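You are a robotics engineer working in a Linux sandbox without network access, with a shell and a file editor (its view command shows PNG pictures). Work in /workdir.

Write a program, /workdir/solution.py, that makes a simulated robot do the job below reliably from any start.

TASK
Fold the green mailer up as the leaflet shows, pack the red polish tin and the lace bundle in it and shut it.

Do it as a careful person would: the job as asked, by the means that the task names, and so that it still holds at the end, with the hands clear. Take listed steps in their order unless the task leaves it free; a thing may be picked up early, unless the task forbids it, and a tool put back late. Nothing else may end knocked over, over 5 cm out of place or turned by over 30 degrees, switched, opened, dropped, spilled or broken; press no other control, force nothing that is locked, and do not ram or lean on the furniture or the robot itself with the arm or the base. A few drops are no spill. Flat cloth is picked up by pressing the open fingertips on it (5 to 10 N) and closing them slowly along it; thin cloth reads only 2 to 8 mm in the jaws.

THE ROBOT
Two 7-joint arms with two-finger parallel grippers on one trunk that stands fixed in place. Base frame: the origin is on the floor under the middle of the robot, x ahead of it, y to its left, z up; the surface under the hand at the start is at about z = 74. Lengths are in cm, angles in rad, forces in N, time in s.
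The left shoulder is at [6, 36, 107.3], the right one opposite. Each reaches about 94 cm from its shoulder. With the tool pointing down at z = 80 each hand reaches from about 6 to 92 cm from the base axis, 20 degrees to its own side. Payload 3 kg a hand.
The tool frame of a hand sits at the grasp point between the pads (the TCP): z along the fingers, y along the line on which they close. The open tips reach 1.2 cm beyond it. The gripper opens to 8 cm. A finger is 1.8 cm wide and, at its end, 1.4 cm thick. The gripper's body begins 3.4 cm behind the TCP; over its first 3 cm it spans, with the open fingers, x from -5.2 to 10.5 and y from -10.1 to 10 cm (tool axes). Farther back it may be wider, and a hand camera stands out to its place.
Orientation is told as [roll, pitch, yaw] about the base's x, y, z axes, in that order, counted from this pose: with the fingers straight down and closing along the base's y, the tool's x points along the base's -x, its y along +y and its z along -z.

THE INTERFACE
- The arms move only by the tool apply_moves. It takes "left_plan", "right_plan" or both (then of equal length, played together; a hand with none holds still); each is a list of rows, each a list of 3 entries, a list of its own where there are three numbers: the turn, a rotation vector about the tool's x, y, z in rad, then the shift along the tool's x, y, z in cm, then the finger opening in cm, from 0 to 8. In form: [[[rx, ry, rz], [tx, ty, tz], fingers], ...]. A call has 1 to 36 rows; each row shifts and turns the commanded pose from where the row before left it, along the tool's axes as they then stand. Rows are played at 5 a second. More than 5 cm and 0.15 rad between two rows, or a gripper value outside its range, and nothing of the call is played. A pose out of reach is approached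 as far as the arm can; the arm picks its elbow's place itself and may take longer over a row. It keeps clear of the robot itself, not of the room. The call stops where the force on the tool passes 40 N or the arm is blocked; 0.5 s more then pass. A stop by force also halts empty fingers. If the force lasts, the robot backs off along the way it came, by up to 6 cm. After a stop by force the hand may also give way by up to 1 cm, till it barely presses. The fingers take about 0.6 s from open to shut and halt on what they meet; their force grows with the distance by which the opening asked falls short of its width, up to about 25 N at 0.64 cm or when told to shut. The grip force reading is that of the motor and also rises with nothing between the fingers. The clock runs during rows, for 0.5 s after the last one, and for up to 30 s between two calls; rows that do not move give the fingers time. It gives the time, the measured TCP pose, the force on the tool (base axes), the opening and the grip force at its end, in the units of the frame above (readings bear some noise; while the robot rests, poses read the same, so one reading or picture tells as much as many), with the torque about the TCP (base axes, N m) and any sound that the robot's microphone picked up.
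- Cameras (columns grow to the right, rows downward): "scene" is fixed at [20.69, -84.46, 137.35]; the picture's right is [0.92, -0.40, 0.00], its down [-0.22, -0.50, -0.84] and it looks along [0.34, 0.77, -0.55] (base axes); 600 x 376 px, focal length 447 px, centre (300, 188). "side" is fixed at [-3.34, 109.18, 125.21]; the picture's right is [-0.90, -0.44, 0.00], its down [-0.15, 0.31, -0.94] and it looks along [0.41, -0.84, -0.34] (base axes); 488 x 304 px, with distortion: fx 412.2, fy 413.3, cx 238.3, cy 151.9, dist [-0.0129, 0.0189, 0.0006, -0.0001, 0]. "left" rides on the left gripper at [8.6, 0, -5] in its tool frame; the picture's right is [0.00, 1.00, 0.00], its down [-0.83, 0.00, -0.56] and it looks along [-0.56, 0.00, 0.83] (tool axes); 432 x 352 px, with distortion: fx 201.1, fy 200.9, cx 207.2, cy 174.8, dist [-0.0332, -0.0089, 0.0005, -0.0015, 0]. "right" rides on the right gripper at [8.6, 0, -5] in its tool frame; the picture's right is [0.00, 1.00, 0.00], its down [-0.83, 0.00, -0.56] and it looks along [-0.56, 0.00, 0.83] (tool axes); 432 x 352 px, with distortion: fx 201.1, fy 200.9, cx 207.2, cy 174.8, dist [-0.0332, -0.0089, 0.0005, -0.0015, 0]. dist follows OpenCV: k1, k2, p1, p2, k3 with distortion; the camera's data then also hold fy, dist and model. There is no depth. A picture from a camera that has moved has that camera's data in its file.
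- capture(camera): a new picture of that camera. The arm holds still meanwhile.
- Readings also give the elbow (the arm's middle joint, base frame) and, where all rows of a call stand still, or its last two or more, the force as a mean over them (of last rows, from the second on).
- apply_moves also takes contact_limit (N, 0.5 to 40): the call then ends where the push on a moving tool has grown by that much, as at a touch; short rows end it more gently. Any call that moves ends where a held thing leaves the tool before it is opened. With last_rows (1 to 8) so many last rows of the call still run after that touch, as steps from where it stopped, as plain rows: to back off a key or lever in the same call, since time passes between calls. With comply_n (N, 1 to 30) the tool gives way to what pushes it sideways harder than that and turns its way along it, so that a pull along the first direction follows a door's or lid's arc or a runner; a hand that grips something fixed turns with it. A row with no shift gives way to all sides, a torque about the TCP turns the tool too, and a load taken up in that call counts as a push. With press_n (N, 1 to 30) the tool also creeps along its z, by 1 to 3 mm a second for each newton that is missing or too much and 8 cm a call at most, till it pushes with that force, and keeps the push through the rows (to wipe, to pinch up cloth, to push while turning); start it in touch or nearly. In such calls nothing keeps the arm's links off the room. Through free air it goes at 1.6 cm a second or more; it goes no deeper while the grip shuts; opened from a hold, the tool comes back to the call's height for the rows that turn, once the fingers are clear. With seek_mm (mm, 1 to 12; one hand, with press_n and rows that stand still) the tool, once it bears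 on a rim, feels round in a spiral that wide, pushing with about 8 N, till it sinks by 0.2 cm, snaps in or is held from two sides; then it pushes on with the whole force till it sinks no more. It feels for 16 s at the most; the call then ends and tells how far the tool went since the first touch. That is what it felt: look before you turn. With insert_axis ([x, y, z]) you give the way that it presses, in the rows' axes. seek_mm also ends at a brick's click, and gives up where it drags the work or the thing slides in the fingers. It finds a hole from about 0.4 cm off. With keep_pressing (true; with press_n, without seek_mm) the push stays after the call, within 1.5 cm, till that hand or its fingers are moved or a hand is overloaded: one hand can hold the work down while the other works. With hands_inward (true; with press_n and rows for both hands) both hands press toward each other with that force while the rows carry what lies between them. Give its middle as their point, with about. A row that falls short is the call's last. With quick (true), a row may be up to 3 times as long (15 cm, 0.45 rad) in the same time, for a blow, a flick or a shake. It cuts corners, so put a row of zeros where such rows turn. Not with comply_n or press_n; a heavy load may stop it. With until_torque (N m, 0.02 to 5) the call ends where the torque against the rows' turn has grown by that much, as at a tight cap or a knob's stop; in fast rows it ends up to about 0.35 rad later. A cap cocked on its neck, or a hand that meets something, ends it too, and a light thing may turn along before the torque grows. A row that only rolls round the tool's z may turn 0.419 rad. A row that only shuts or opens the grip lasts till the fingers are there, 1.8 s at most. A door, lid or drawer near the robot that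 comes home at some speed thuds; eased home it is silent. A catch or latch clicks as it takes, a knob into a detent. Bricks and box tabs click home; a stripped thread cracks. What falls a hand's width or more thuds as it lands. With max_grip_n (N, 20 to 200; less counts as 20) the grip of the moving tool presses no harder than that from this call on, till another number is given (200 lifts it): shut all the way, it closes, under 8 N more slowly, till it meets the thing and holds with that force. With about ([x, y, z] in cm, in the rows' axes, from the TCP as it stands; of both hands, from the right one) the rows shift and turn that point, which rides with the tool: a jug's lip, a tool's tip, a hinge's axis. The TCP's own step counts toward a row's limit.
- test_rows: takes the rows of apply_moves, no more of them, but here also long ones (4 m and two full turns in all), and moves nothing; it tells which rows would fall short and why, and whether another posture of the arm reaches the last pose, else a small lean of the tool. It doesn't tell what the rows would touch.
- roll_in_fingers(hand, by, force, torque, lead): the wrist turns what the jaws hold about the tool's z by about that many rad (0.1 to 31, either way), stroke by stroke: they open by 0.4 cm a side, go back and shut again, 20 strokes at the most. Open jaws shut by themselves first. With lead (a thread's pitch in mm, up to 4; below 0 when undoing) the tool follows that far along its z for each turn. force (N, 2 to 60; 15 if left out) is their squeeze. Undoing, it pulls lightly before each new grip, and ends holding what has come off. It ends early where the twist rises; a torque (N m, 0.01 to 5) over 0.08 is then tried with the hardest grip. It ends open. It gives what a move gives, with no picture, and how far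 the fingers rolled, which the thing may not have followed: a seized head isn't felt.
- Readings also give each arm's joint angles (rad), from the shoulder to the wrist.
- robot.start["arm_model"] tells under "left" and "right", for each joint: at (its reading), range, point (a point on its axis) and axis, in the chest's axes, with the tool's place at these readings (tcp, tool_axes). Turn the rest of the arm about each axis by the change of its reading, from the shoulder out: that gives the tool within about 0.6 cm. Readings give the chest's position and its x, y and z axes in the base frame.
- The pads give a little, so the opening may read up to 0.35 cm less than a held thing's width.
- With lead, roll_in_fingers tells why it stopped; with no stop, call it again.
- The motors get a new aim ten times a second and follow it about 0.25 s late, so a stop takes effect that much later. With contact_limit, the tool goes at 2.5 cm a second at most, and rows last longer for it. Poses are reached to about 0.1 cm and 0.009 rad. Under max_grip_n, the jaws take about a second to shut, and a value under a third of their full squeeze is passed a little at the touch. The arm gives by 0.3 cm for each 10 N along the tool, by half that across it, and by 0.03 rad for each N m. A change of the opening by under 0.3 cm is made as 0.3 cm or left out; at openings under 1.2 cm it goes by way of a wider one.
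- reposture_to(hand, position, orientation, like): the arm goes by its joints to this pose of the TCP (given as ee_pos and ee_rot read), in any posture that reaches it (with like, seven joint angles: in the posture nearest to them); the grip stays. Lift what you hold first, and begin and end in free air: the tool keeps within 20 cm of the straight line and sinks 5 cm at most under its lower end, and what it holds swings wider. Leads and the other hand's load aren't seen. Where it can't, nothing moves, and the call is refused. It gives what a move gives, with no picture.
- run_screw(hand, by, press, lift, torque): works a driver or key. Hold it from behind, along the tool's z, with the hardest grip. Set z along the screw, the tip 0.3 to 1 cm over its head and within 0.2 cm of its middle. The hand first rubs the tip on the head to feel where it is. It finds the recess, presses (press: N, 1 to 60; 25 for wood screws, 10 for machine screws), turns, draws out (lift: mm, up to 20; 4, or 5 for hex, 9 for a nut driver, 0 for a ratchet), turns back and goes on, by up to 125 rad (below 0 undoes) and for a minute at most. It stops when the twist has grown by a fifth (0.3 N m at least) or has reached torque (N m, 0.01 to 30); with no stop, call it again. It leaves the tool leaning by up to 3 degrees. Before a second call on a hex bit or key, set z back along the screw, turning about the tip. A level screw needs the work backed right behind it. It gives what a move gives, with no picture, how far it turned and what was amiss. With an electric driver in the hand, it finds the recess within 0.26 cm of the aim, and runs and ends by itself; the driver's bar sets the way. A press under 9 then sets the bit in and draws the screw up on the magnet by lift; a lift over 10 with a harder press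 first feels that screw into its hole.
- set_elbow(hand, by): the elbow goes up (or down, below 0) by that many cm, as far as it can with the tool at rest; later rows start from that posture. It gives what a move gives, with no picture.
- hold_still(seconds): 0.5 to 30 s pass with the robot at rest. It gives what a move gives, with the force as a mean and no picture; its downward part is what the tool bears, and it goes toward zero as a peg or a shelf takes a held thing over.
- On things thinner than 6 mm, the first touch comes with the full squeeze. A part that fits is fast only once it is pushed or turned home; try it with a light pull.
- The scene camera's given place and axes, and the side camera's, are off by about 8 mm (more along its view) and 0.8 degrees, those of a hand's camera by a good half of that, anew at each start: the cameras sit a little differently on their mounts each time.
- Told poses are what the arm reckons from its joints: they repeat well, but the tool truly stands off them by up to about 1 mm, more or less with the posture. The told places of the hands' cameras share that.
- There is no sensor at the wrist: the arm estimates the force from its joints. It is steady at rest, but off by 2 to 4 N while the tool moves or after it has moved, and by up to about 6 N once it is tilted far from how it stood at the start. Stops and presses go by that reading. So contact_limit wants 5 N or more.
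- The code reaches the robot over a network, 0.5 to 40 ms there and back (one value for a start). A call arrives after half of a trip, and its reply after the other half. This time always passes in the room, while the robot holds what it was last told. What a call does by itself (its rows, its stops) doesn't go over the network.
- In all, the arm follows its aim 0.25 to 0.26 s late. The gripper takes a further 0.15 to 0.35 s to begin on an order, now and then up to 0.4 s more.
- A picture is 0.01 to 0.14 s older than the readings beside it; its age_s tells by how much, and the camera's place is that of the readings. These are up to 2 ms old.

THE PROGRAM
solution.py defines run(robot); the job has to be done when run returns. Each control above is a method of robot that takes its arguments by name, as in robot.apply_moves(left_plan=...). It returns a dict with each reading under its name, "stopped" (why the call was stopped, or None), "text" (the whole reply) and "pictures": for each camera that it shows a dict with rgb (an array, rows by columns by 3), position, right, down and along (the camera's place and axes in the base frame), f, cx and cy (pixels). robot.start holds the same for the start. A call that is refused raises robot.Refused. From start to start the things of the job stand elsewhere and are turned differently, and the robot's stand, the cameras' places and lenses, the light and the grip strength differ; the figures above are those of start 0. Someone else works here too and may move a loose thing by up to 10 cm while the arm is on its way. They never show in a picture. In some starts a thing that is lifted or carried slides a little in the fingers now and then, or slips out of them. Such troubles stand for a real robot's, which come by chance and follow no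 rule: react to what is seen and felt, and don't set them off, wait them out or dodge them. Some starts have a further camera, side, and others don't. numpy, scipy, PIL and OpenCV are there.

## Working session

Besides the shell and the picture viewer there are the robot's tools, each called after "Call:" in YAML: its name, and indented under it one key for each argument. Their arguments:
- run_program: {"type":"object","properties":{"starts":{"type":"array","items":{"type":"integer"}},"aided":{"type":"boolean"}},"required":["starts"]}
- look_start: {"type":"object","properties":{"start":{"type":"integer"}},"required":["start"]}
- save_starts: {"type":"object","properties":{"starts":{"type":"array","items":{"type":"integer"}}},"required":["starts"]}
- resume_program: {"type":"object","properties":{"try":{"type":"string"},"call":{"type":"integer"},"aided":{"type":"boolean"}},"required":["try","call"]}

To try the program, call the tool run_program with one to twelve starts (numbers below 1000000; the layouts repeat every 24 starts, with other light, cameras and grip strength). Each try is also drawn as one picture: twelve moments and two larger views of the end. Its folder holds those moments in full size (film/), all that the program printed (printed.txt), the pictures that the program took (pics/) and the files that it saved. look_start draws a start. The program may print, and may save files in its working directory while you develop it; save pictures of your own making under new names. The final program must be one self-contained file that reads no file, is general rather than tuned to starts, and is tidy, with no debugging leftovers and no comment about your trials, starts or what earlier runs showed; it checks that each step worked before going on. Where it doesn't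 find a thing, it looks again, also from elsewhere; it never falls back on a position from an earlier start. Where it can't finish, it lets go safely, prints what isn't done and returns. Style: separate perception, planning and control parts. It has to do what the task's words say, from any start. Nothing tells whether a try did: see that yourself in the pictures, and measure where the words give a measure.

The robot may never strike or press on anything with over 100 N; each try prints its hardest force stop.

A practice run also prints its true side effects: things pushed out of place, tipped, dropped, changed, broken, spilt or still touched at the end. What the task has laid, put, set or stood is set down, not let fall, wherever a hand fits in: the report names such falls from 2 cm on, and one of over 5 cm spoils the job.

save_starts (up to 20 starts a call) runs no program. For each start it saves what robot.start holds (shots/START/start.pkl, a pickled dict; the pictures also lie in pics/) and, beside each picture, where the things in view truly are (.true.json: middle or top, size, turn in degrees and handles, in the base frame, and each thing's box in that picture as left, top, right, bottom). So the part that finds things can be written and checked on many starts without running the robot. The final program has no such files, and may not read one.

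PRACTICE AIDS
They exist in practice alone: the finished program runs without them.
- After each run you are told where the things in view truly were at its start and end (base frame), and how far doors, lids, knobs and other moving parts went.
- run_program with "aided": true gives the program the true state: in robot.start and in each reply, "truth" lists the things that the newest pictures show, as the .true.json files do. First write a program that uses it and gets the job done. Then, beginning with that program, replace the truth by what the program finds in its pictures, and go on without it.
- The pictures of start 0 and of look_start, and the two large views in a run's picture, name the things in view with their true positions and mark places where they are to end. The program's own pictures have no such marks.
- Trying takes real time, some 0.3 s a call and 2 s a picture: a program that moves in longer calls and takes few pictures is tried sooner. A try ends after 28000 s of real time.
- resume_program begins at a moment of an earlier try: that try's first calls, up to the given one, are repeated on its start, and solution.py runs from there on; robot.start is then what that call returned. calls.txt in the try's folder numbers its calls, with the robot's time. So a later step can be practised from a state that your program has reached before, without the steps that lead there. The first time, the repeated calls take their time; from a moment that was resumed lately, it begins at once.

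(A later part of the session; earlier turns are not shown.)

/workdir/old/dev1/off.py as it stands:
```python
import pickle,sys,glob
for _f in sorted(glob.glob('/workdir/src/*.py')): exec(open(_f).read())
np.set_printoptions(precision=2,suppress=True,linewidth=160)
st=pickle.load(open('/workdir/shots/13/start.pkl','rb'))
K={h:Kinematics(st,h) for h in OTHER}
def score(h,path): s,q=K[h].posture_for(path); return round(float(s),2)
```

```bash
cd /workdir && sed -n 330,600p src/h_job.py
```

```text
        """The side walls lock only with the back wall upright, and pass the lid only if it doesn't lean forward."""
        for harder in (0.0, 1.5, 3.0):
            lid, nudge = self.angle(BACK) + 0.5 * self.angle(TOP), lid_nudge(self.box, SIDE_OF[hand])
            astride = nudge(panel_faces(self.eyes.angles)[FLAP][..., 0].mean() + 4.0)
            if lid > 92.0 or self.angle(BACK) < 86.5 - harder:
                goal = nudge(15.2 + harder if lid > 92.0 else 5.0 - harder)
                self.hands.fly(hand, [astride, goal])
                self.hands.move(hand, [astride, goal, nudge(10.0)], 1.0)
                self.eyes.expect({BACK: 88})
                self.look(hand, BACK)

    def fold_side(self, side):
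        hands, hand, holder = self.hands, HAND_ON[side], HAND_ON[-side]
        self.hold_front(holder, side)
        self.look(hand, OUTER[side], RIDGE[side], INNER[side])
        self.right_back_wall(hand)
        fold = SideFold(self.box, side)
        wall, folded = self.angle(OUTER[side]), self.angle(RIDGE[side]) + self.angle(INNER[side])
        if wall < 15.0:
            self.raise_side(hand, fold)
        else:
            path = fold.resume(wall, folded)
            hands.fly(hand, path + fold.straddle + fold.roll)
            hands.move(hand, path[0])
            hands.move(hand, path[1:], 0.7)
        hands.move(hand, fold.level, 0.5)
        hands.move(hand, fold.straddle, 0.7)
        hands.move(hand, [pose for pose in fold.roll for _ in range(3)], 0.4)
        self.eyes.expect({OUTER[side]: 90, RIDGE[side]: 89, INNER[side]: 91, FRONT_EAR[side]: 90, BACK_EAR[side]: 90})
        self.lock_side(hand, fold.clamp)
        self.look(hand, OUTER[side], RIDGE[side], INNER[side])

    def raise_side(self, hand, fold):
        """Tilts the box so that a pad gets under the side, pinches the inner wall, creases it and swings it up."""
        hands, side, holder = self.hands, SIDE_OF[hand], OTHER[hand]
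        grip = hands.aim[holder]
        hands.fly(hand, fold.path())
        hands.move(hand, [fold.hook[0].raised(3.0), fold.hook[0]], 2.5)
        pivot, tilt = (SIDE_EDGE, 8.0) if side > 0 else (BASE_Y + AXIS, 11.0)
        hands.move(holder, self.box.tilted(grip, 90 * side, -pivot, tilt), 1.0, 3.0)
        hands.move(hand, fold.hook[1], 1.0)
        hands.move(holder, grip, 1.0, 3.0)
        hands.move(hand, fold.close, 1.0)
        hands.pinch(hand, fold.grip, INNER[side])
        hands.move(hand, fold.crease, 1.0)
        hands.move(hand, fold.lift, 1.5)
        hands.check_hold(hand, INNER[side])
        hands.move(hand, fold.bend + fold.swap, 0.7)

    def lock_side(self, hand, clamp):
        """Squeezes the rolled wall flat and presses it down with the palm until its tabs click."""
        hands = self.hands
        hands.clicked = False
        for _ in range(4):
            hands.move(hand, [clamp.opened(1.5)] + [clamp.opened(0.0)] * 6, 0.3)
            hands.move(hand, [clamp] * 5)
            hands.tare(hand)
            hands.bear_down(hand, clamp, 30.0, until_click=True)
            if hands.clicked:
                break
            hands.play(hand, [hands.aim[hand].opened(2.0)] * 3)
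            hands.move(hand, clamp.opened(2.0), 0.3)
        hands.play(hand, [hands.aim[hand].opened(3.0)] * 4)
        hands.bear_down(hand, clamp, 26.0)
        hands.move(hand, hands.aim[hand].raised(6.0), 1.0)

    # ------------------------------------------------------------------------------------ loose things

    def make_room(self, stage):
        """Sets the tin and the lace bundle aside if they lie in the way of this stage or a later one."""
        stages = list(self.places)
        ahead = {later: self.places[later] for later in stages[stages.index(stage):-1]}
        busy = self.planner.busy_points(self.box, ahead, self.eyes.angles)
        for name in (LACE, TIN):
            if np.linalg.norm(busy - self.eyes.things[name].origin[:2], axis=1).min() < RADIUS[name] + 2.5:
                self.set_aside(name, busy, self.places["packing"])

    def set_aside(self, name, busy, box):
        """Moves a loose thing clear of some points, to where it can be packed into a box at this place."""
        things = self.eyes.things
        others = [things[other].world([(*polar((0, 0), 6.0, deg), 0.0) for deg in range(0, 360, 45)])[:, :2]
                  for other in things if other != name and other not in self.packed]
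        spot = self.planner.parking(name, things[name], np.vstack([busy] + others), box)
        hand = self.pick(name, lambda hand, grip: parking_way(spot, grip), False)
        self.carry(hand, parking_way(spot, self.hands.aim[hand])[:-1])
        self.set_down(hand, self.hands.aim[hand].raised(0.1 - CARRIED), 1.5)
        things[name] = Frame(*spot[:2], things[name].heading)
        self.find(name, hand)
        self.hands.park(hand)

    def find(self, name, hand):
        """Measures a loose thing with a hand's camera; if it isn't there, looks for it from several places."""
        if not self.eyes.find(name, [self.shoot(hand)]):
            self.search(name)

    def search(self, name):
        self.let_go()
        for hand in sorted(OTHER, key=lambda hand: (hand == LEFT) != (name == TIN)):
            self.hands.park(OTHER[hand])
            if any(self.eyes.find(name, [picture]) for picture in self.views(hand, overviews(hand))):
                return
        raise Failure(f"the {name} is nowhere to be seen")

    def pick(self, name, way, packing):
        """Grips a loose thing where it is seen at the last moment, with a hand that can take it along a way."""
        hands, things = self.hands, self.eyes.things
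        for _ in range(5):
            place = things[name]
            _, hand, style = self.planner.transfer(name, place, way, packing)
            require(hand, f"neither hand can move the {name}")
            grip = grasp(name, place, *style)
            hands.park(OTHER[hand])
            hands.fly(hand, [grip.raised(9.0), grip] + way(hand, grip))
            for height, step, leeway in ((9.0, 4.0, 2.5), (3.0, 2.0, 1.0), (3.0, 2.0, 0.5), (0.0, 0.5, 0.6)):
                stopped = hands.play(hand, grip.raised(height), step, **({} if height else {"contact_limit": 10.0}))
                seen = not stopped and self.eyes.find(name, [self.shoot(hand)])
                if stopped or (height and not seen) or things[name].distance(place, 3.0) > leeway:
                    break
                place, grip = things[name], grasp(name, things[name], *style)
            else:
                hands.move(hand, [grip] + [grip.opened(0.0)] * 3, max_grip_n=20.0)
                self.holding[hand], self.trail = name, [hands.aim[hand]]
                if self.has_thing(hand):
                    return hand
                self.holding[hand] = None
                hands.set_fingers(hand, grip.opening, max_grip_n=200.0)
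            hands.rise(hand)
            self.find(name, hand)
        raise Failure(f"the {name} could not be gripped")

    def has_thing(self, hand):
        return abs(self.hands.opening(hand) - WIDTH[self.holding[hand]]) < 0.8

    def carry(self, hand, path):
        for pose in path:
            why = self.hands.play(hand, pose.opened(0.0), 2.0, 6.0, despite_loss=False)
            require(self.has_thing(hand), f"the {self.holding[hand]} slipped out of the fingers")
            require(not why, f"the {hand} hand was stopped: {why}")
            self.trail.append(self.hands.aim[hand])

    def set_down(self, hand, pose, leeway):
        """Lowers what the hand holds until it touches, and lets go if that is near enough to a pose."""
        hands, name = self.hands, self.holding[hand]
        hands.play(hand, pose.opened(0.0), 0.4, contact_limit=12.0)
        require(hands.aim[hand].p[2] - pose.p[2] < leeway, f"the {name} met something on its way down")
        free = hands.aim[hand].opened(WIDTH[name] + 0.7)
        hands.play(hand, [free] * 4 + [free.raised(8.0)], 1.0, max_grip_n=200.0)
        self.holding[hand] = None

    def put_back(self, hand):
        """Returns a loose thing along the way that it came."""
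        if self.has_thing(hand):
            self.hands.play(hand, self.trail[:0:-1], 2.0, 6.0)
            self.set_down(hand, self.trail[0].raised(0.1), np.inf)
        self.hands.play(hand, [self.hands.aim[hand]], max_grip_n=200.0)

    def look_inside(self):
        """How many things lie in the box, and on which side of it."""
        self.let_go()
        picture = self.view(LEFT, aimed(self.box.origin, self.box.heading + 180.0, 20.0, 38.0))
        self.eyes.track([picture, self.shoot(RIGHT)])
        return self.eyes.contents(picture)

    def pack(self, name):
        if self.holding[LEFT] == FRONT:
            self.drag_to(LEFT, "packing")
        count, taken = self.look_inside()
        if count <= len(self.packed):
            offset = OFFSET[name]

            def way(hand, grip):
                return packing_way(self.box, name, -taken or SIDE_OF[hand], grip, offset)

            if self.planner.transfer(name, self.eyes.things[name], way, True)[0] < 0.1:
                self.set_aside(name, surroundings(self.box)[:, :2], self.box)
            hand = self.pick(name, way, True)
            grip = self.hands.aim[hand]
            self.carry(hand, way(hand, grip)[:-3])
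            here = self.hands.aim[hand]
            held = self.eyes.find(name, [self.shoot(hand)], here.p[2] - grip.p[2], remember=False)
            if held:
                offset = np.clip((here.p - held.origin) @ here.rot[:, 0], offset - 1.0, offset + 1.0)
            self.carry(hand, way(hand, grip)[-3:-2])
            self.measure()
            self.carry(hand, way(hand, grip)[-3:-1])
            self.set_down(hand, way(hand, grip)[-1], 0.7)
            count, _ = self.look_inside()
        if count > len(self.packed):
            self.packed.append(name)

    # --------------------------------------------------------------------------------------------- lid

    def hold_side(self, hand):
        hands = self.hands
        if self.holding[hand] != "side":
            self.let_go()
            self.look(hand)
            grip = side_grip(self.box, hand)
            hands.fly(hand, [grip.backed(4.0), grip])
            hands.move(hand, grip.opened(3.5).backed(4.0))
            hands.move(hand, grip.opened(3.5), 1.0)
            hands.pinch(hand, grip, "side wall")
            self.holding[hand] = "side"
        self.drag_to(hand, "closing")

    def fold_flap(self):
        hands = self.hands
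        self.hold_side(RIGHT)
        self.look(LEFT, FLAP)
        begin = self.angle(FLAP)
        grip = flap_grip(self.box, self.angle(BACK) - 90.0 + self.angle(TOP), begin)
        fold = [flap_grip(self.box, 0.0, deg) for deg in np.arange(108.0, begin, -8.0)[::-1]]
        hands.fly(LEFT, [grip.opened(4.0).backed(6.0)] + fold)
        hands.move(LEFT, grip.opened(4.0).backed(6.0))
        hands.move(LEFT, grip.opened(4.0), 1.5)
        hands.pinch(LEFT, grip, FLAP)
        self.eyes.expect({FLAP: 50})
        hands.move(LEFT, fold, 1.0, 8.0)
        hands.move(LEFT, fold[:-9:-1])
        free = hands.aim[LEFT].opened(4.0)
        hands.move(LEFT, [free] * 3 + [free.backed(9.0)])
        self.look(LEFT, FLAP)

    def fold_wing(self, side):
        hands, hand = self.hands, HAND_ON[side]
        self.hold_side(OTHER[hand])
        self.look(hand, WING[side])
        push, straddle, squeeze = wing_fold(self.box, side)
        hands.fly(hand, push + straddle + squeeze)
        hands.move(hand, push[0])
        self.eyes.expect({WING[side]: 95})
        hands.move(hand, push[1:] + straddle, 0.7)
        hands.move(hand, [pose for pose in squeeze for _ in range(3)], 0.5)
        hands.move(hand, squeeze[-2::-1] + straddle[-1:], 0.7)
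        hands.move(hand, straddle[-1].backed(6.0))
        self.look(hand, WING[side])

    def shut_lid(self):
        hands = self.hands
        self.let_go()
        self.look(LEFT, TOP)
        steer, lower = lid_tuck(self.box)
        hands.fly(LEFT, steer + lower)
        hands.move(LEFT, steer[0])
        hands.tare(LEFT)
        self.eyes.expect({TOP: 90, FLAP: 90, WING[1]: 90, WING[-1]: 90})
        hands.move(LEFT, [pose for pose in steer[1:] for _ in range(2)], 0.6)
        hands.move(LEFT, lower, 0.4)
        hands.bear_down(LEFT, lower[-1], 18.0)
        hands.move(LEFT, hands.aim[LEFT].raised(1.5), 0.3)
        self.look(LEFT, TOP)


def run(robot):
    Job(robot).run()
```

```bash
cd /workdir && cat dev/tr.py | head -150; ls runs | tail -12
```

```text
# ---- dev only
import builtins, traceback, pickle, base64, time
np.set_printoptions(precision=2, suppress=True, linewidth=170)
_log=open('log.txt','w')
def print(*a): builtins.print(*a,file=_log,flush=True)
def _ab(k): return ''.join(w[0] for w in k.split()) if ' ' in k else k
_PIV={'front wall':(-5.65,0),'back wall':(5.65,0),'left outer wall':(0,9.83),'right outer wall':(0,-9.83)}
USE_TRUTH=False; STATE=None; STOP=None; TRIES=None; QUIET=False
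class Proxy:
    def __init__(s,robot,n=0): s.r=robot; s.n=n; s.start=robot.start; s.Refused=robot.Refused; s.T={}; s.fresh={}; s.rec=[]; s.take(robot.start); s.peak=0
    def take(s,rep):
        s.fresh={t['name'].replace('green mailer ',''):t for t in rep.get('truth') or []}; s.T.update(s.fresh); s.t=rep.get('time_s') or getattr(s,'__dict__').get('t',0)
    def __getattr__(s,name):
        f=getattr(s.r,name)
        def g(**k):
            s.n+=1; rep=f(**k); s.take(rep)
            if name=='capture': return rep
            detail(rep,k)
            if rep.get('stopped'): print('   !',s.n,rep['stopped'][:110])
            for key in rep:
                if 'out of reach' in key: print('   !',s.n,key[:60])
            if 'heard' in rep['text']: print('   ~',s.n,re.search('heard[^\n]*',rep['text']).group(0)[:60])
            s.peak=max(s.peak,*[np.linalg.norm(rep[h+'_ft_force']) for h in OTHER])
            return rep
        return g
    def box(s,T):
        m=T.get('green mailer')
        if not m: return None
        M=Frame(*m['centre'][:2],wrap(m['yaw']+90)); A=[(0,0)]+[p for k,p in _PIV.items() if k in T]; B=[m['centre'][:2]]+[T[k]['pivot'][:2] for k in _PIV if k in T]
        if len(A)>2 and m['tilt']<2:
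            A=np.array(A);B=np.array(B); x=A-A.mean(0); c=B-B.mean(0)
            th=np.degrees(np.arctan2((x[:,0]*c[:,1]-x[:,1]*c[:,0]).sum(),(x*c).sum())); th=M.heading+np.clip(wrap(th-M.heading),-.5,.5)
            M=Frame(*(B.mean(0)-yaw(th)[:2,:2]@A.mean(0)),th)
        return M
def _angles(T): return {k:t['now'] for k,t in T.items() if 'now' in t and k in PANELS}
def _fs(f): return '(%.1f,%.1f,%.0f)'%(*f.origin[:2],f.heading) if f else '?'
P=None; JOB=None; _last={}; _det=open('detail.txt','w'); _dl={}
def detail(rep,k):
    import sys
    f=sys._getframe(2); names=[]
    while f:
        if f.f_code.co_name not in('play','move','act','achieve','run','<lambda>','g'): names.append('%s:%d'%(f.f_code.co_name,f.f_lineno) if not names else f.f_code.co_name)
        if len(names)>1: break
        f=f.f_back
    a=_angles(P.fresh); ch=' '.join('%s=%.0f'%(_ab(n),v) for n,v in a.items() if abs(v-_dl.get(n,0))>1.2); _dl.update({n:v for n,v in a.items() if abs(v-_dl.get(n,0))>1.2})
    B=JOB.box or Frame(0,0,0); m=P.fresh.get('green mailer'); M=P.box(P.fresh); out=[]
    for h in OTHER:
        if rep[h+'_ee_pos'][2]<100:
            p=np.array(rep[h+'_ee_pos']); out.append('%s%s(%.1f,%.1f,%.1f)F%s/%.2f'%(h[0].upper(),'*'*(h+'_plan' in k),*B.local(p),(B.rot.T@(rep[h+'_ft_force']-JOB.hands.rest_force[h])).round().astype(int),rep[h+'_opening']))
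    builtins.print(P.n,'/'.join(names),*out,ch,'box%.1f,%.1f,%.0f'%(*B.local(M.origin)[:2],wrap(M.heading-B.heading)) if M else '',('tilt%d'%m['tilt']) if m and m['tilt']>1 else '',rep.get('stopped') or '',file=_det,flush=True)
def note(tag='',all=False):
    """true angles that changed since the last note"""
    a=_angles(P.fresh); H=JOB.hands; m=P.fresh.get('green mailer')
    ch=' '.join('%s=%.0f'%(_ab(k),v) for k,v in a.items() if abs(v-(0 if all else _last.get(k,0)))>2.5); _last.update({k:v for k,v in a.items() if abs(v-_last.get(k,0))>2.5})
    print(' ',P.n,tag,'|',ch,'|',_fs(P.box(P.fresh)),('tilt%d'%m['tilt']) if m and m['tilt']>1 else '',*['%s%s/%.2f'%(h[0].upper(),(JOB.box.rot.T@H.force(h)).round().astype(int),H.opening(h)) for h in OTHER if H.aim[h].p[2]<100 and JOB.box])
_Eyes=Eyes
class Eyes(_Eyes):
    def shoot(s,hand,o):
        p=super().shoot(hand,o); p.tag=(P.n,hand,JOB.hands.opening(hand)); p.truth=P.fresh; return p
    def snap(s): return dict(box=s.box and (*s.box.origin[:2],s.box.heading),angles=dict(s.angles),moved=set(s.moved),cams={h:(c.mount,c.wood) for h,c in s.cameras.items()},site=s.site and (s.site.low,s.site.high,(*s.site.leaflet.origin[:2],s.site.leaflet.heading)))
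    def record(s,kind,pictures,**k):
        T={}
        for p in pictures: T.update(p.truth)
        P.rec.append(dict(kind=kind,pics=[p.tag for p in pictures],T=T,**s.snap(),**k)); pickle.dump(P.rec,open('rec.pkl','wb')); return T
    def calibrate(s,pictures):
        T=s.record('cal',pictures); ok=super().calibrate(pictures); M=P.box(T)
        if M: print('  cal',ok,len(pictures),M.local(s.box.origin)[:2],'%.1f'%wrap(s.box.heading-M.heading))
        return ok
    def track(s,pictures,doubtful=()):
        T=s.record('track',pictures,doubtful=doubtful); M=P.box(T); a=_angles(T); fail=None
        try: super().track(pictures,doubtful)
        except Failure as e: fail=e
        if M:
            P.fresh=T; e=M.local(s.box.origin)
            note('see %.2f,%.2f,%.1f w%.2f '%(e[0],e[1],wrap(s.box.heading-M.heading),s.wrong)+' '.join('%s%+.0f'%(_ab(k),s.angles[k]-v) for k,v in a.items() if abs(s.angles[k]-v)>(5 if 'top' not in k and 'inner' not in k else 14)))
        else: print(' ',P.n,'see w%.2f'%s.wrong,_fs(s.box),' '.join('%s=%.0f'%(_ab(k),v) for k,v in s.angles.items() if abs(v-_last.get(k,0))>4)); _last.update({k:v for k,v in s.angles.items() if abs(v-_last.get(k,0))>4})
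        if USE_TRUTH and M: s.box=M; s.angles.update(a)
        elif fail: raise fail
    def contents(s,p):
        r=super().contents(p); print('  contents',r,'%.0f'%s.area); return r
    def find(s,name,pictures,floor=0.0,remember=True):
        T=s.record('find',pictures,name=name,floor=floor); f=super().find(name,pictures,floor,remember); t=T.get('red polish tin' if name==TIN else name)
        if t:
            F=Frame(*t['centre'][:2],t['yaw'])
            if not f or not remember or f.distance(F,0)>.3: print(' ',P.n,name[:4],_fs(F),'z%.1f'%(t['centre'][2]-74),'err',f and '%s %.0f'%((f.origin-F.origin)[:2],wrap(2*(f.heading-F.heading))/2*(name==LACE)))
        else: print(' ',P.n,name[:4],f and _fs(f))
        return f
_Hands=Hands
class Hands(_Hands):
    def play(s,hand,path,*a,**k):
        a0=s.aim[hand]; why=super().play(hand,path,*a,**k)
        if why and 'reach' in why:
            goal=path[-1] if isinstance(path,list) else path; here=s.aim[hand]; o=s.aim[OTHER[hand]]
            print('     at',here.p,'z',here.rot[:,2],'x',here.rot[:,0],'goal',goal.p,'q',s.joints(hand),'other',o.p,str(s.state[why])[:200])
            try:
                r=P.r.test_rows(**{hand+'_plan':[[rotvec(here.rot.T@goal.rot).tolist(),(here.rot.T@(goal.p-here.p)).tolist(),goal.opening]]}); P.n+=1; print('     T',r['text'][:330].replace('\n',' '))
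            except Exception as e: print('     T',repr(e)[:200])
        return why
_Job=Job
class Halt(BaseException): pass
def _plain(j):
    H=j.hands
    return dict(n=P.n,eyes=j.eyes.snap(),things={k:(*f.origin[:2],f.heading) for k,f in j.eyes.things.items()},places={k:(*f.origin[:2],f.heading) for k,f in j.places.items()},
      attrs={k:v for k,v in vars(j).items() if k not in('hands','eyes','planner','places','trail')},aim={h:(a.p,a.rot,a.opening) for h,a in H.aim.items()},rest=dict(H.rest_force),model=P.start['arm_model'])
class Job(_Job):
    def achieve(s,goal,action,done,*more):
        if STATE and not getattr(P,'going',0):
            if goal!=STATE['goal']: return True
            P.going=1
        if goal==STOP: raise Halt
        def act():
            pickle.dump(dict(_plain(s),goal=goal),open('state_%d.pkl'%P.n,'wb')); print('==',P.n,goal,'t%.0f'%P.t,'peak%.0f'%P.peak); P.peak=0; action()
        ok=super().achieve(goal,act,done,*more)
        if goal=='find the things' and ok: print('  site',s.eyes.site.low,s.eyes.site.high,_fs(s.eyes.site.leaflet),*[_fs(p) for p in s.places.values()])
        return ok
def restore(j,S):
    E=j.eyes; e=S['eyes']; E.box=Frame(*e['box']); E.angles=e['angles']; E.moved=e['moved']; E.site=Site(*e['site'][:2],Frame(*e['site'][2]))
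    for h,(m,w) in e['cams'].items(): E.cameras[h].mount,E.cameras[h].wood=m,w
    E.things={k:Frame(*v) for k,v in S['things'].items()}; j.places={k:Frame(*v) for k,v in S['places'].items()}; vars(j).update(S['attrs'])
    j.hands.aim={h:Pose(*v) for h,v in S['aim'].items()}; j.hands.rest_force=S['rest']; j.planner=Planner(j.hands.arm,E.site)
def run(robot):
    global P,JOB
    P=Proxy(robot,STATE['n'] if STATE else 0)
    if STATE: P.start=dict(P.start,arm_model=STATE['model'])
    JOB=Job(P)
    if TRIES: JOB.TRIES=TRIES
    if STATE: restore(JOB,STATE)
    try: (globals().get('experiment') or (lambda j: j.run()))(JOB)
    except Halt: print('halt',P.n)
    except Exception: print(traceback.format_exc()[-900:])
    print('end',P.n,'t%.0f'%P.t,'peak%.0f'%P.peak)
083_start13
083_start4
084_start13
084_start16
084_start21
084_start4
084_start7
084_start9
085_start16
085_start21
085_start7
085_start9
```

```bash
cd /workdir && cut -c1-260 runs/085_start16/log.txt | tail -60
```

```text
== 0 find the things t0 peak0
  cal True 12 [0.07 0.1 ] -0.1
  50 tin (38.6,31.1,-117) z1.0 err [-0.11 -0.28] -0
  site [ 22.5 -69. ] [92.  69.5] (57.0,-40.1,14) (49.0,16.0,47) (49.0,28.0,17) (46.0,13.0,32) (53.0,8.0,2) (47.0,26.0,2) (53.0,8.0,2) (53.0,26.0,2)
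== 50 break the back crease t54 peak3
  55 see 0.13,0.02,0.0 w0.01  |  | (44.8,4.0,-15) 
   ! 71 stopped in row 6 (right hand): the held thing left the tool; the commanded pose is now the measured one
Trying to break the back crease: the lace bundle slipped out of the fingers.
== 76 break the back crease t120 peak3
  81 see 0.06,0.03,-0.1 w0.01  |  | (44.8,4.0,-15) 
  138 see 0.05,0.29,-0.2 w0.00  |  | (44.8,4.0,-15)  L[ 1  0 -1]/7.96 R[-2  0  2]/5.62
  143 see 0.02,0.34,-0.2 w0.00  |  | (44.8,4.0,-15)  L[1 0 0]/7.96 R[ 0 -2 13]/5.62
   ! 153 stopped in row 5 (right hand): the force on the tool passed its limit at 40 N (the readings are from after the
   ! 162 left hand out of reach, approached as far as the arm can
     at [33.34 30.61 81.4 ] z [ 0.42 -0.39 -0.82] x [-0.68 -0.73  0.  ] goal [33.02 30.9  81.96] q [-2.    1.06  0.99  2.96 -2.37  0.39  2.04] other [ 46.08 -26.03 112.54] row 8 (row 8: the arm would meet the robot's body; short by 0.7 cm and 0.0 rad)
     T left hand would fall short: row 1 (row 1: the arm would meet the robot's body; short by 0.7 cm and 0.0 rad; another posture of the arm reaches the last pose)
   ! 164 left hand out of reach, approached as far as the arm can
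     at [33.28 30.52 82.18] z [ 0.42 -0.39 -0.82] x [-0.68 -0.73  0.  ] goal [ 52.22  35.65 105.86] q [-2.02  1.03  1.03  2.98 -2.34  0.38  2.04] other [ 46.08 -26.03 112.54] row 1 (row 1: the arm would meet the robot's body; short by 3.0 cm and 0.0 rad)
     T left hand would fall short: row 1 (row 1: the arm would meet the robot's body; short by 28.2 cm and 0.0 rad; another posture of the arm reaches the last pose)
   ! 166 left hand out of reach, approached as far as the arm can
     at [34.46 30.9  84.1 ] z [ 0.41 -0.39 -0.82] x [-0.68 -0.73  0.  ] goal [ 52.65  35.76 112.85] q [-2.06  1.01  1.12  3.   -2.19  0.37  1.96] other [ 46.08 -26.03 112.54] row 1 (row 1: the arm would meet the robot's body; short by 1.8 cm and 0.0 rad)
     T left hand would fall short: row 1 (row 1: the arm would meet the robot's body; short by 34.4 cm and 0.0 rad; another posture of the arm reaches the last pose)
   ! 168 left hand out of reach, approached as far as the arm can
     at [34.47 30.9  84.11] z [ 0.42 -0.39 -0.82] x [-0.68 -0.73  0.  ] goal [ 52.    35.61 105.86] q [-2.06  1.01  1.12  3.   -2.19  0.37  1.96] other [ 46.08 -26.03 112.54] row 1 (row 1: the arm would meet the robot's body; short by 2.5 cm and 0.0 rad)
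     T left hand would fall short: row 1 (row 1: the arm would meet the robot's body; short by 28.3 cm and 0.0 rad; another posture of the arm reaches the last pose)
   ! 170 left hand out of reach, approached as far as the arm can
     at [34.47 30.9  84.11] z [ 0.42 -0.39 -0.82] x [-0.68 -0.73  0.  ] goal [ 52.04  35.61 105.86] q [-2.06  1.01  1.12  3.   -2.19  0.37  1.96] other [ 46.08 -26.03 112.54] row 1 (row 1: the arm would meet the robot's body; short by 2.5 cm and 0.0 rad)
     T left hand would fall short: row 1 (row 1: the arm would meet the robot's body; short by 28.4 cm and 0.0 rad; another posture of the arm reaches the last pose)
   ! 172 left hand out of reach, approached as far as the arm can
     at [34.47 30.9  84.11] z [ 0.42 -0.39 -0.82] x [-0.68 -0.73  0.  ] goal [ 52.66  35.78 112.85] q [-2.06  1.01  1.12  3.   -2.19  0.37  1.96] other [ 46.08 -26.03 112.54] row 1 (row 1: the arm would meet the robot's body; short by 4.3 cm and 0.0 rad)
     T left hand would fall short: row 1 (row 1: the arm would meet the robot's body; short by 34.4 cm and 0.0 rad; another posture of the arm reaches the last pose)
  177 see 0.02,-0.13,-0.2 w0.00  | liw=15 low=4 lwt=7 | (49.8,15.6,48) 
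  186 see 0.01,-0.24,0.2 w0.01  |  | (49.8,15.6,48)  L[ 0 -1  0]/5.58 R[ 1 -1 -1]/8.00
  191 see -0.05,-0.34,0.5 w0.00  |  | (49.8,15.6,48)  L[-1  3 12]/5.58 R[ 0 -1 -1]/8.00
  209 see 0.08,0.00,0.1 w0.00  | riw=25 rwt=24 row=6 | (50.1,15.1,48)  R[-1  1  2]/0.27
  225 see 0.08,-0.01,0.0 w0.00  | riw=34 rwt=15 bw=33 | (50.0,15.1,48)  R[ 1  0 -1]/0.27
== 225 raise the front wall t336 peak23
  229 see 0.11,0.10,-0.2 w0.00  |  | (48.9,27.9,17)  R[ 0  0 -1]/0.27
  245 see 0.16,0.05,-0.1 w0.01  | riw=24 rwt=10 row=1 fw=54 | (46.0,13.0,32)  R[-1  0  0]/4.99
== 245 raise the back wall t384 peak5
  248 see 0.15,0.06,-0.1 w0.01  |  | (46.0,13.0,32)  R[-1  0  0]/4.99
  257 see 0.19,-0.01,-0.1 w0.00  | riw=0 rwt=1 row=-2 | (45.9,13.2,32)  R[-6  0 15]/6.98
  283 see 0.04,-0.08,0.0 w0.01  | lbe=-32 bw=91 fw=51 rbe=-32 | (46.0,12.9,32) 
== 283 fold the left ears in t450 peak27
  288 see 0.00,-0.05,-0.2 w0.00  | rwt=5 riw=8 | (46.0,12.9,32) 
  299 see 0.16,0.07,0.4 w0.06  | fw=88 bw=87 | (53.2,8.2,2)  R[-1  1 -1]/0.27
  324 see 0.12,0.10,0.6 w0.07  | bw=80 lfe=82 lbe=76 | (53.3,8.1,2)  R[ 1  1 -1]/0.27
== 324 lock the left wall t532 peak4
  327 see 0.16,0.11,0.7 w0.09  |  | (53.3,8.1,2)  R[1 0 0]/0.27
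  333 see 0.15,0.07,0.5 w0.08  | bw=88 | (53.3,8.2,2)  R[-1  2 -1]/0.27
  440 see 0.43,1.31,0.5 w0.16 bw+7 lid-6 lfe+8 lbe+13 | row=1 rbe=-27 bw=79 | (53.3,8.1,2)  R[-1  1 -2]/0.27
Trying to lock the left wall: it did not hold.
== 440 lock the left wall t689 peak27
  443 see 0.36,1.14,0.9 w0.13 bw+7 lid-6 lfe+8 lbe+13 |  | (53.3,8.1,2)  R[ 0  0 -2]/0.27
  449 see 0.29,1.37,1.5 w0.12 lid-7 lfe+8 lbe+14 | bw=88 | (53.3,8.1,2)  R[-1  0  0]/0.27
  544 see 0.35,1.12,1.4 w0.08 rfe-5 bw+7 lid-8 lfe+16 lbe+14 | bw=84 lfe=74 | (53.3,8.1,2)  R[-1  0 -1]/0.27
Trying to lock the left wall: it did not hold.
Not done: lock the left wall, fold the right ears in, lock the right wall, pack the lace bundle, pack the tin, fold the tuck flap, fold the left wing, fold the right wing, shut the lid
end 548 t839 peak34
```

```bash
cd /workdir && awk '$1>=324 && $1<=440' runs/085_start16/detail.txt | cut -c1-170 | sed 's/ R(-[0-9.,-]*)F/ RF/' | head -70
```

```text
325 fly:1300/look RF[1 0 0]/0.27  box-0.1,-0.1,-1  
328 fly:1300/right_back_wall RF[-1  0 -2]/0.27  box-0.2,-0.1,-0  
329 right_back_wall:1648/fold_side L*(6.1,4.0,22.2)F[0 0 0]/7.96 RF[ 0  0 -1]/0.27 bw=90 box-0.2,-0.1,-1  
330 rise:1279/fly RF[ 0  1 -1]/0.27  box-0.2,-0.1,-1  
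331 fly:1300/look RF[-1  2 -1]/0.27 bw=88 box-0.2,-0.1,-0  
334 park:1284/fly RF[ 0  1 -2]/0.27  box-0.2,-0.1,-0  
335 reposture:1305/fly RF[ 1  1 -3]/0.27  box-0.2,-0.1,-1  
336 fly:1300/raise_side RF[-1  2 -2]/0.27  box-0.2,-0.1,-1  
337 raise_side:1678/fold_side L*(-1.0,22.4,4.9)F[ 0  0 -1]/7.96 RF[ 0  1 -3]/0.27 bw=87 box-0.2,-0.1,-1  
338 raise_side:1680/fold_side L(-1.0,22.4,5.0)F[ 0  0 -1]/7.96 R*(-5.9,-7.9,6.6)F[ 0  2 -1]/0.27 liw=13 lwt=6 fw=83 row=2 low=0 box-0.2,-0.3,-0 tilt10 
339 raise_side:1681/fold_side L*(-1.0,18.4,5.0)F[1 4 2]/7.96 RF[ 0 -3 -2]/0.27 liw=40 lwt=20 low=-8 box-0.3,-0.6,-0 tilt9 
340 raise_side:1682/fold_side L(-1.0,18.3,4.9)F[ 0  1 -1]/7.96 R*(-5.9,-7.2,4.5)F[-2  0  1]/0.27 liw=16 lwt=7 fw=90 low=3 box-0.2,-0.2,-1  
341 raise_side:1683/fold_side L*(-1.0,19.1,5.1)F[0 0 0]/1.48 RF[-1 -1  0]/0.27 liw=24 lwt=12 low=11 box-0.1,-0.2,-1  
342 pinch:1248/raise_side L*(-1.0,19.4,4.8)F[-1 -3  0]/0.27 RF[ 0  3 -2]/0.27 liw=33 lwt=15 low=6 box-0.2,-0.1,-0  
343 raise_side:1685/fold_side L*(-1.0,15.4,4.7)F[-6 -2 11]/0.27 RF[ 1  2 -2]/0.27 liw=102 lwt=4 low=0 box-0.1,-0.2,-1  
344 raise_side:1686/fold_side L*(-1.0,8.2,11.5)F[-1  1 -1]/0.27 RF[0 0 0]/0.27 liw=21 low=87 lfe=89 lbe=89 bw=81 box-0.2,-0.2,-0  
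345 raise_side:1688/fold_side L*(-1.0,7.7,9.3)F[0 0 1]/0.00 RF[-2  1 -2]/0.27 liw=92 lwt=14 lfe=87 low=62 lbe=82 box-0.2,-0.2,-0  
346 fold_side:1666/<module> L*(-1.0,7.8,8.9)F[-2 -1  1]/0.00 RF[-1  2 -1]/0.27 liw=96 low=55 lbe=80 box-0.2,-0.1,-0  
347 fold_side:1667/<module> L*(-1.0,9.9,7.4)F[0 2 1]/3.74 RF[-1 -2 -3]/0.27 liw=130 lfe=102 low=32 lbe=99 lwt=16 row=1 rbe=-29 box-0.1,-0.3,-1  
348 fold_side:1668/<module> L*(-1.0,9.1,4.0)F[0 1 0]/1.68 RF[-1  0 -2]/0.27 lfe=86 liw=146 lbe=83 low=15 lwt=14 box-0.2,-0.1,-0  
349 lock_side:1695/fold_side L*(-1.0,9.4,3.7)F[-1  1  1]/0.27 RF[ 0  0 -2]/0.27 lfe=90 liw=149 box-0.2,-0.2,-0  
350 lock_side:1696/fold_side L*(-1.0,9.4,3.8)F[-1  1  0]/0.97 RF[ 0  1 -2]/0.27 lfe=86 box-0.2,-0.2,-0  
351 bear_down:1272/lock_side L*(-1.0,9.5,3.6)F[ 0 -1  0]/0.97 RF[ 0  1 -2]/0.27 lfe=85 liw=151 low=12 lbe=81 box-0.2,-0.1,-0  
352 bear_down:1272/lock_side L*(-1.0,9.5,3.3)F[0 0 0]/0.97 RF[-1  0 -2]/0.27 liw=153 box-0.2,-0.2,-0  
353 bear_down:1272/lock_side L*(-1.0,9.5,3.2)F[ 1 -1  0]/0.97 RF[-1  0 -2]/0.27 liw=154 box-0.2,-0.2,-0  
354 bear_down:1272/lock_side L*(-1.0,9.4,3.0)F[1 0 1]/0.97 RF[-1 -1 -2]/0.27  box-0.2,-0.2,-0  
355 bear_down:1272/lock_side L*(-1.0,9.5,2.9)F[ 1 -1  1]/0.97 RF[-1 -1 -3]/0.27 low=10 lwt=16 box-0.2,-0.2,-0  
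356 bear_down:1272/lock_side L*(-1.0,9.5,2.7)F[0 0 0]/0.97 RF[-1 -1 -3]/0.27 lwt=18 box-0.2,-0.2,-0  
357 bear_down:1272/lock_side L*(-0.9,9.5,2.5)F[0 2 2]/0.97 RF[-1 -1 -3]/0.27 lwt=20 box-0.1,-0.2,-1  
358 bear_down:1272/lock_side L*(-1.0,9.5,2.4)F[2 2 2]/0.97 RF[-1 -1 -4]/0.27 low=7 lbe=80 lwt=21 box-0.1,-0.2,-1  
359 bear_down:1272/lock_side L*(-1.0,9.5,2.3)F[1 2 5]/0.97 RF[-2 -1 -4]/0.27 low=5 box-0.2,-0.2,-1  
360 bear_down:1272/lock_side L*(-1.0,9.5,2.3)F[2 1 7]/0.97 RF[-1 -1 -4]/0.27 lbe=79 box-0.2,-0.2,-1  
361 bear_down:1272/lock_side L*(-1.0,9.4,2.3)F[ 2  1 12]/0.97 RF[-1  0 -4]/0.27  box-0.2,-0.2,-1  
362 bear_down:1272/lock_side L*(-1.0,9.4,2.3)F[ 5 -1 17]/0.97 RF[ 0  0 -4]/0.27  box-0.2,-0.2,-1  
363 bear_down:1272/lock_side L*(-1.0,9.5,2.2)F[ 7 -2 21]/0.97 RF[ 0  1 -4]/0.27 low=4 box-0.2,-0.2,-1  
364 bear_down:1272/lock_side L*(-1.0,9.5,2.2)F[ 8 -2 24]/0.97 RF[-1  1 -4]/0.27 lbe=77 box-0.3,-0.1,-0  
365 lock_side:1701/fold_side L*(-1.1,9.4,2.3)F[ 1 -2  0]/1.95 RF[-2  1 -4]/0.27 lfe=82 low=2 bw=79 box-0.2,-0.1,-0  
366 lock_side:1702/fold_side L*(-1.1,9.4,3.8)F[ 1 -1 -1]/1.95 RF[-1  0 -2]/0.27 liw=147 low=12 lbe=82 lwt=15 box-0.2,-0.2,-0  
367 lock_side:1695/fold_side L*(-1.1,9.4,3.8)F[ 1 -1  0]/0.27 RF[-1 -1 -3]/0.27 lfe=89 low=18 lbe=85 box-0.2,-0.2,-0  
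368 lock_side:1696/fold_side L*(-1.1,9.4,3.8)F[ 0 -1 -1]/0.97 RF[-1 -1 -2]/0.27 lfe=86 low=15 lbe=83 box-0.2,-0.2,-0  
369 bear_down:1272/lock_side L*(-1.1,9.4,3.6)F[0 0 0]/0.97 RF[-1  0 -3]/0.27 liw=150 box-0.2,-0.2,-0  
370 bear_down:1272/lock_side L*(-1.0,9.5,3.4)F[0 0 0]/0.97 RF[-1 -1 -3]/0.27 liw=151 low=12 box-0.2,-0.2,-0  
371 bear_down:1272/lock_side L*(-1.0,9.5,3.2)F[1 1 2]/0.97 RF[-1 -1 -3]/0.27 liw=153 box-0.2,-0.2,-0  
372 bear_down:1272/lock_side L*(-1.0,9.5,3.0)F[-1  0  2]/0.97 RF[-1 -1 -3]/0.27 lfe=84 low=11 lbe=81 box-0.2,-0.2,-0  
373 bear_down:1272/lock_side L*(-1.0,9.5,2.8)F[-1  0  2]/0.97 RF[-1 -1 -3]/0.27 lwt=17 box-0.2,-0.1,-0  
374 bear_down:1272/lock_side L*(-1.1,9.5,2.6)F[-1  1  2]/0.97 RF[-1 -1 -3]/0.27 low=8 lwt=19 box-0.2,-0.2,-0  
375 bear_down:1272/lock_side L*(-1.0,9.5,2.5)F[-1  1  2]/0.97 RF[-1 -1 -3]/0.27 low=7 lbe=80 box-0.1,-0.2,-1  
376 bear_down:1272/lock_side L*(-1.0,9.4,2.3)F[0 1 2]/0.97 RF[-1 -1 -4]/0.27 lbe=77 lwt=22 box-0.2,-0.2,-1  
377 bear_down:1272/lock_side L*(-1.0,9.4,2.3)F[-1  0  5]/0.97 RF[-1 -1 -4]/0.27 lfe=86 low=6 box-0.2,-0.2,-1  
378 bear_down:1272/lock_side L*(-1.0,9.5,2.3)F[ 3 -2 10]/0.97 RF[-1 -1 -4]/0.27 low=4 box-0.2,-0.2,-1  
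379 bear_down:1272/lock_side L*(-1.0,9.5,2.3)F[ 3 -1 13]/0.97 RF[-1 -1 -4]/0.27  box-0.2,-0.2,-1  
380 bear_down:1272/lock_side L*(-1.0,9.5,2.2)F[ 4  0 18]/0.97 RF[-1  0 -4]/0.27 lbe=76 box-0.2,-0.2,-1  
381 bear_down:1272/lock_side L*(-1.0,9.5,2.2)F[ 6 -1 23]/0.97 RF[ 0  0 -4]/0.27 fw=91 box-0.3,-0.1,-0  
382 bear_down:1272/lock_side L*(-1.0,9.5,2.2)F[ 7 -1 25]/0.97 RF[-1  1 -4]/0.27  box-0.3,-0.1,-0  
383 lock_side:1701/fold_side L*(-1.0,9.5,2.3)F[ 0 -1  2]/1.95 RF[ 0  1 -4]/0.27 lfe=82 low=3 fw=90 box-0.2,-0.1,-0  
384 lock_side:1702/fold_side L*(-1.1,9.4,3.7)F[1 0 0]/1.95 RF[ 0  1 -2]/0.27 liw=148 low=13 lbe=82 lwt=16 box-0.2,-0.2,-0  
385 lock_side:1695/fold_side L*(-1.1,9.4,3.7)F[ 0  0 -1]/0.27 RF[ 0  0 -2]/0.27 lfe=90 low=17 lbe=85 box-0.2,-0.1,-0  
386 lock_side:1696/fold_side L*(-1.1,9.4,3.7)F[ 1  0 -1]/0.97 RF[ 0  0 -2]/0.27 lfe=86 low=15 lbe=83 box-0.2,-0.2,-0  
387 bear_down:1272/lock_side L*(-1.0,9.5,3.5)F[ 0 -1  0]/0.94 RF[ 0  1 -2]/0.27 liw=150 low=13 rbe=-28 box-0.2,-0.1,-0  
388 bear_down:1272/lock_side L*(-1.0,9.4,3.4)F[-1 -1  2]/0.97 RF[ 0  1 -2]/0.27 liw=151 box-0.1,-0.2,-1  
389 bear_down:1272/lock_side L*(-0.9,9.5,3.1)F[-1  0  2]/0.97 RF[ 0  1 -3]/0.27 lfe=85 low=12 liw=153 lbe=82 box-0.2,-0.2,-0  
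390 bear_down:1272/lock_side L*(-1.0,9.6,3.1)F[-1  0  2]/0.97 RF[ 0  1 -3]/0.27  box-0.2,-0.2,-0  
391 bear_down:1272/lock_side L*(-1.0,9.5,2.8)F[0 0 2]/0.97 RF[ 0  0 -3]/0.27 lwt=18 box-0.2,-0.2,-0  
392 bear_down:1272/lock_side L*(-1.0,9.5,2.7)F[-1  0  2]/0.97 RF[-1  0 -3]/0.27 low=10 lwt=19 box-0.2,-0.2,-0  
393 bear_down:1272/lock_side L*(-1.0,9.5,2.5)F[-1  1  3]/0.97 RF[-1  0 -2]/0.27 lbe=80 lwt=21 box-0.2,-0.2,-0  
394 bear_down:1272/lock_side L*(-1.0,9.5,2.3)F[-1  1  2]/0.97 RF[ 0  0 -3]/0.27 low=7 lbe=77 box-0.2,-0.2,-0  
395 bear_down:1272/lock_side L*(-1.0,9.4,2.3)F[2 2 6]/0.97 RF[ 0 -1 -4]/0.27 lbe=76 lwt=22 box-0.2,-0.2,-1  
396 bear_down:1272/lock_side L*(-1.0,9.4,2.2)F[2 0 8]/0.97 RF[-1 -1 -3]/0.27 low=6 box-0.2,-0.2,-1  
397 bear_down:1272/lock_side L*(-1.0,9.5,2.3)F[ 5 -1 13]/0.97 RF[ 0  0 -3]/0.27  box-0.3,-0.1,-0  
398 bear_down:1272/lock_side L*(-1.0,9.5,2.2)F[ 3 -3 18]/0.97 RF[ 0  1 -2]/0.27 low=4 box-0.3,-0.1,-0  
```

```bash
cd /workdir && cat dev/pic.py; ls runs/085_start16/ runs/085_start16/film | head -60; awk '$1>=56 && $1<=76' runs/085_start16/detail.txt | cut -c1-170
```

```text
# pic.py RUN call... -> tmp/a.png
exec(open('/workdir/dev/off.py').read())
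d=rundir(sys.argv[1]); M=picmap(d); ims=[]
for a in sys.argv[2:]:
    f=M[min(M,key=lambda n:abs(n-int(a)))] if a[0]!='f' else sorted(glob.glob(d+'/film/*.png'))[int(a[1:])]
    im=cv2.resize(cv2.imread(f),(490,400) if a[0]!='f' else (490,400)); im=(255*(im/255.)**.7).astype(np.uint8); cv2.putText(im,a+' '+f.split('_')[-1][:-4],(3,14),0,.5,(0,255,255)); ims.append(im)
sheet(ims,min(3,len(ims)))
runs/085_start16/:
calls.txt
detail.txt
film
film.png
log.txt
pics
printed.txt
rec.pkl
solution.py
state_0.pkl
state_225.pkl
state_245.pkl
state_283.pkl
state_324.pkl
state_440.pkl
state_50.pkl
state_76.pkl

runs/085_start16/film:
00_0s.png
01_22s.png
02_85s.png
03_114s.png
04_147s.png
05_207s.png
06_259s.png
07_360s.png
08_444s.png
09_552s.png
10_762s.png
11_839s.png
56 park:1284/pick  box-0.1,-0.0,-0  
57 park:1284/fly  box-0.1,-0.0,-0  
58 reposture:1305/fly  box-0.1,-0.0,-0  
59 fly:1300/pick R*(-6.4,-34.0,12.5)F[-2 -1  2]/6.01  box-0.1,-0.0,0  
60 pick:1755/set_aside R*(-6.3,-34.0,11.0)F[-1 -1  1]/6.01  box-0.1,-0.0,0  
62 pick:1755/set_aside R*(-6.2,-33.9,5.0)F[-1 -1  0]/6.01  box-0.1,-0.0,0  
64 pick:1755/set_aside R*(-6.2,-33.9,5.0)F[-1 -1  0]/6.01  box-0.1,-0.0,0  
66 pick:1755/set_aside R*(-6.2,-34.0,2.0)F[-1 -1  0]/6.01  box-0.1,-0.0,0  
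68 pick:1761/set_aside R*(-6.1,-34.0,2.0)F[-1 -1  0]/2.30  box-0.1,-0.0,0  
69 carry:1776/set_aside R*(-6.2,-34.0,5.0)F[-1 -1 -1]/2.30  box-0.1,-0.0,0  
70 carry:1776/set_aside R*(-6.1,-34.0,5.0)F[-1 -1 -1]/2.30  box-0.1,-0.0,0  
71 carry:1776/set_aside R*(2.4,-40.8,5.0)F[-1 -2 -1]/1.36  box-0.1,-0.0,0  stopped in row 6 (right hand): the held thing left the tool; the commanded pose is now the meas
72 park:1284/release R(2.4,-40.8,5.0)F[-1 -1 -1]/0.00  box-0.1,-0.0,0  
73 put_back:1795/release R*(2.4,-40.8,5.0)F[-1 -1 -1]/0.00  box-0.1,-0.0,0  
74 release:1429/let_go R*(3.3,-39.3,9.1)F[-2 -2  0]/3.00  box-0.1,-0.0,0  
75 rise:1279/park  box-0.1,-0.0,-0  
76 park:1284/release  box-0.1,-0.0,-0  
```

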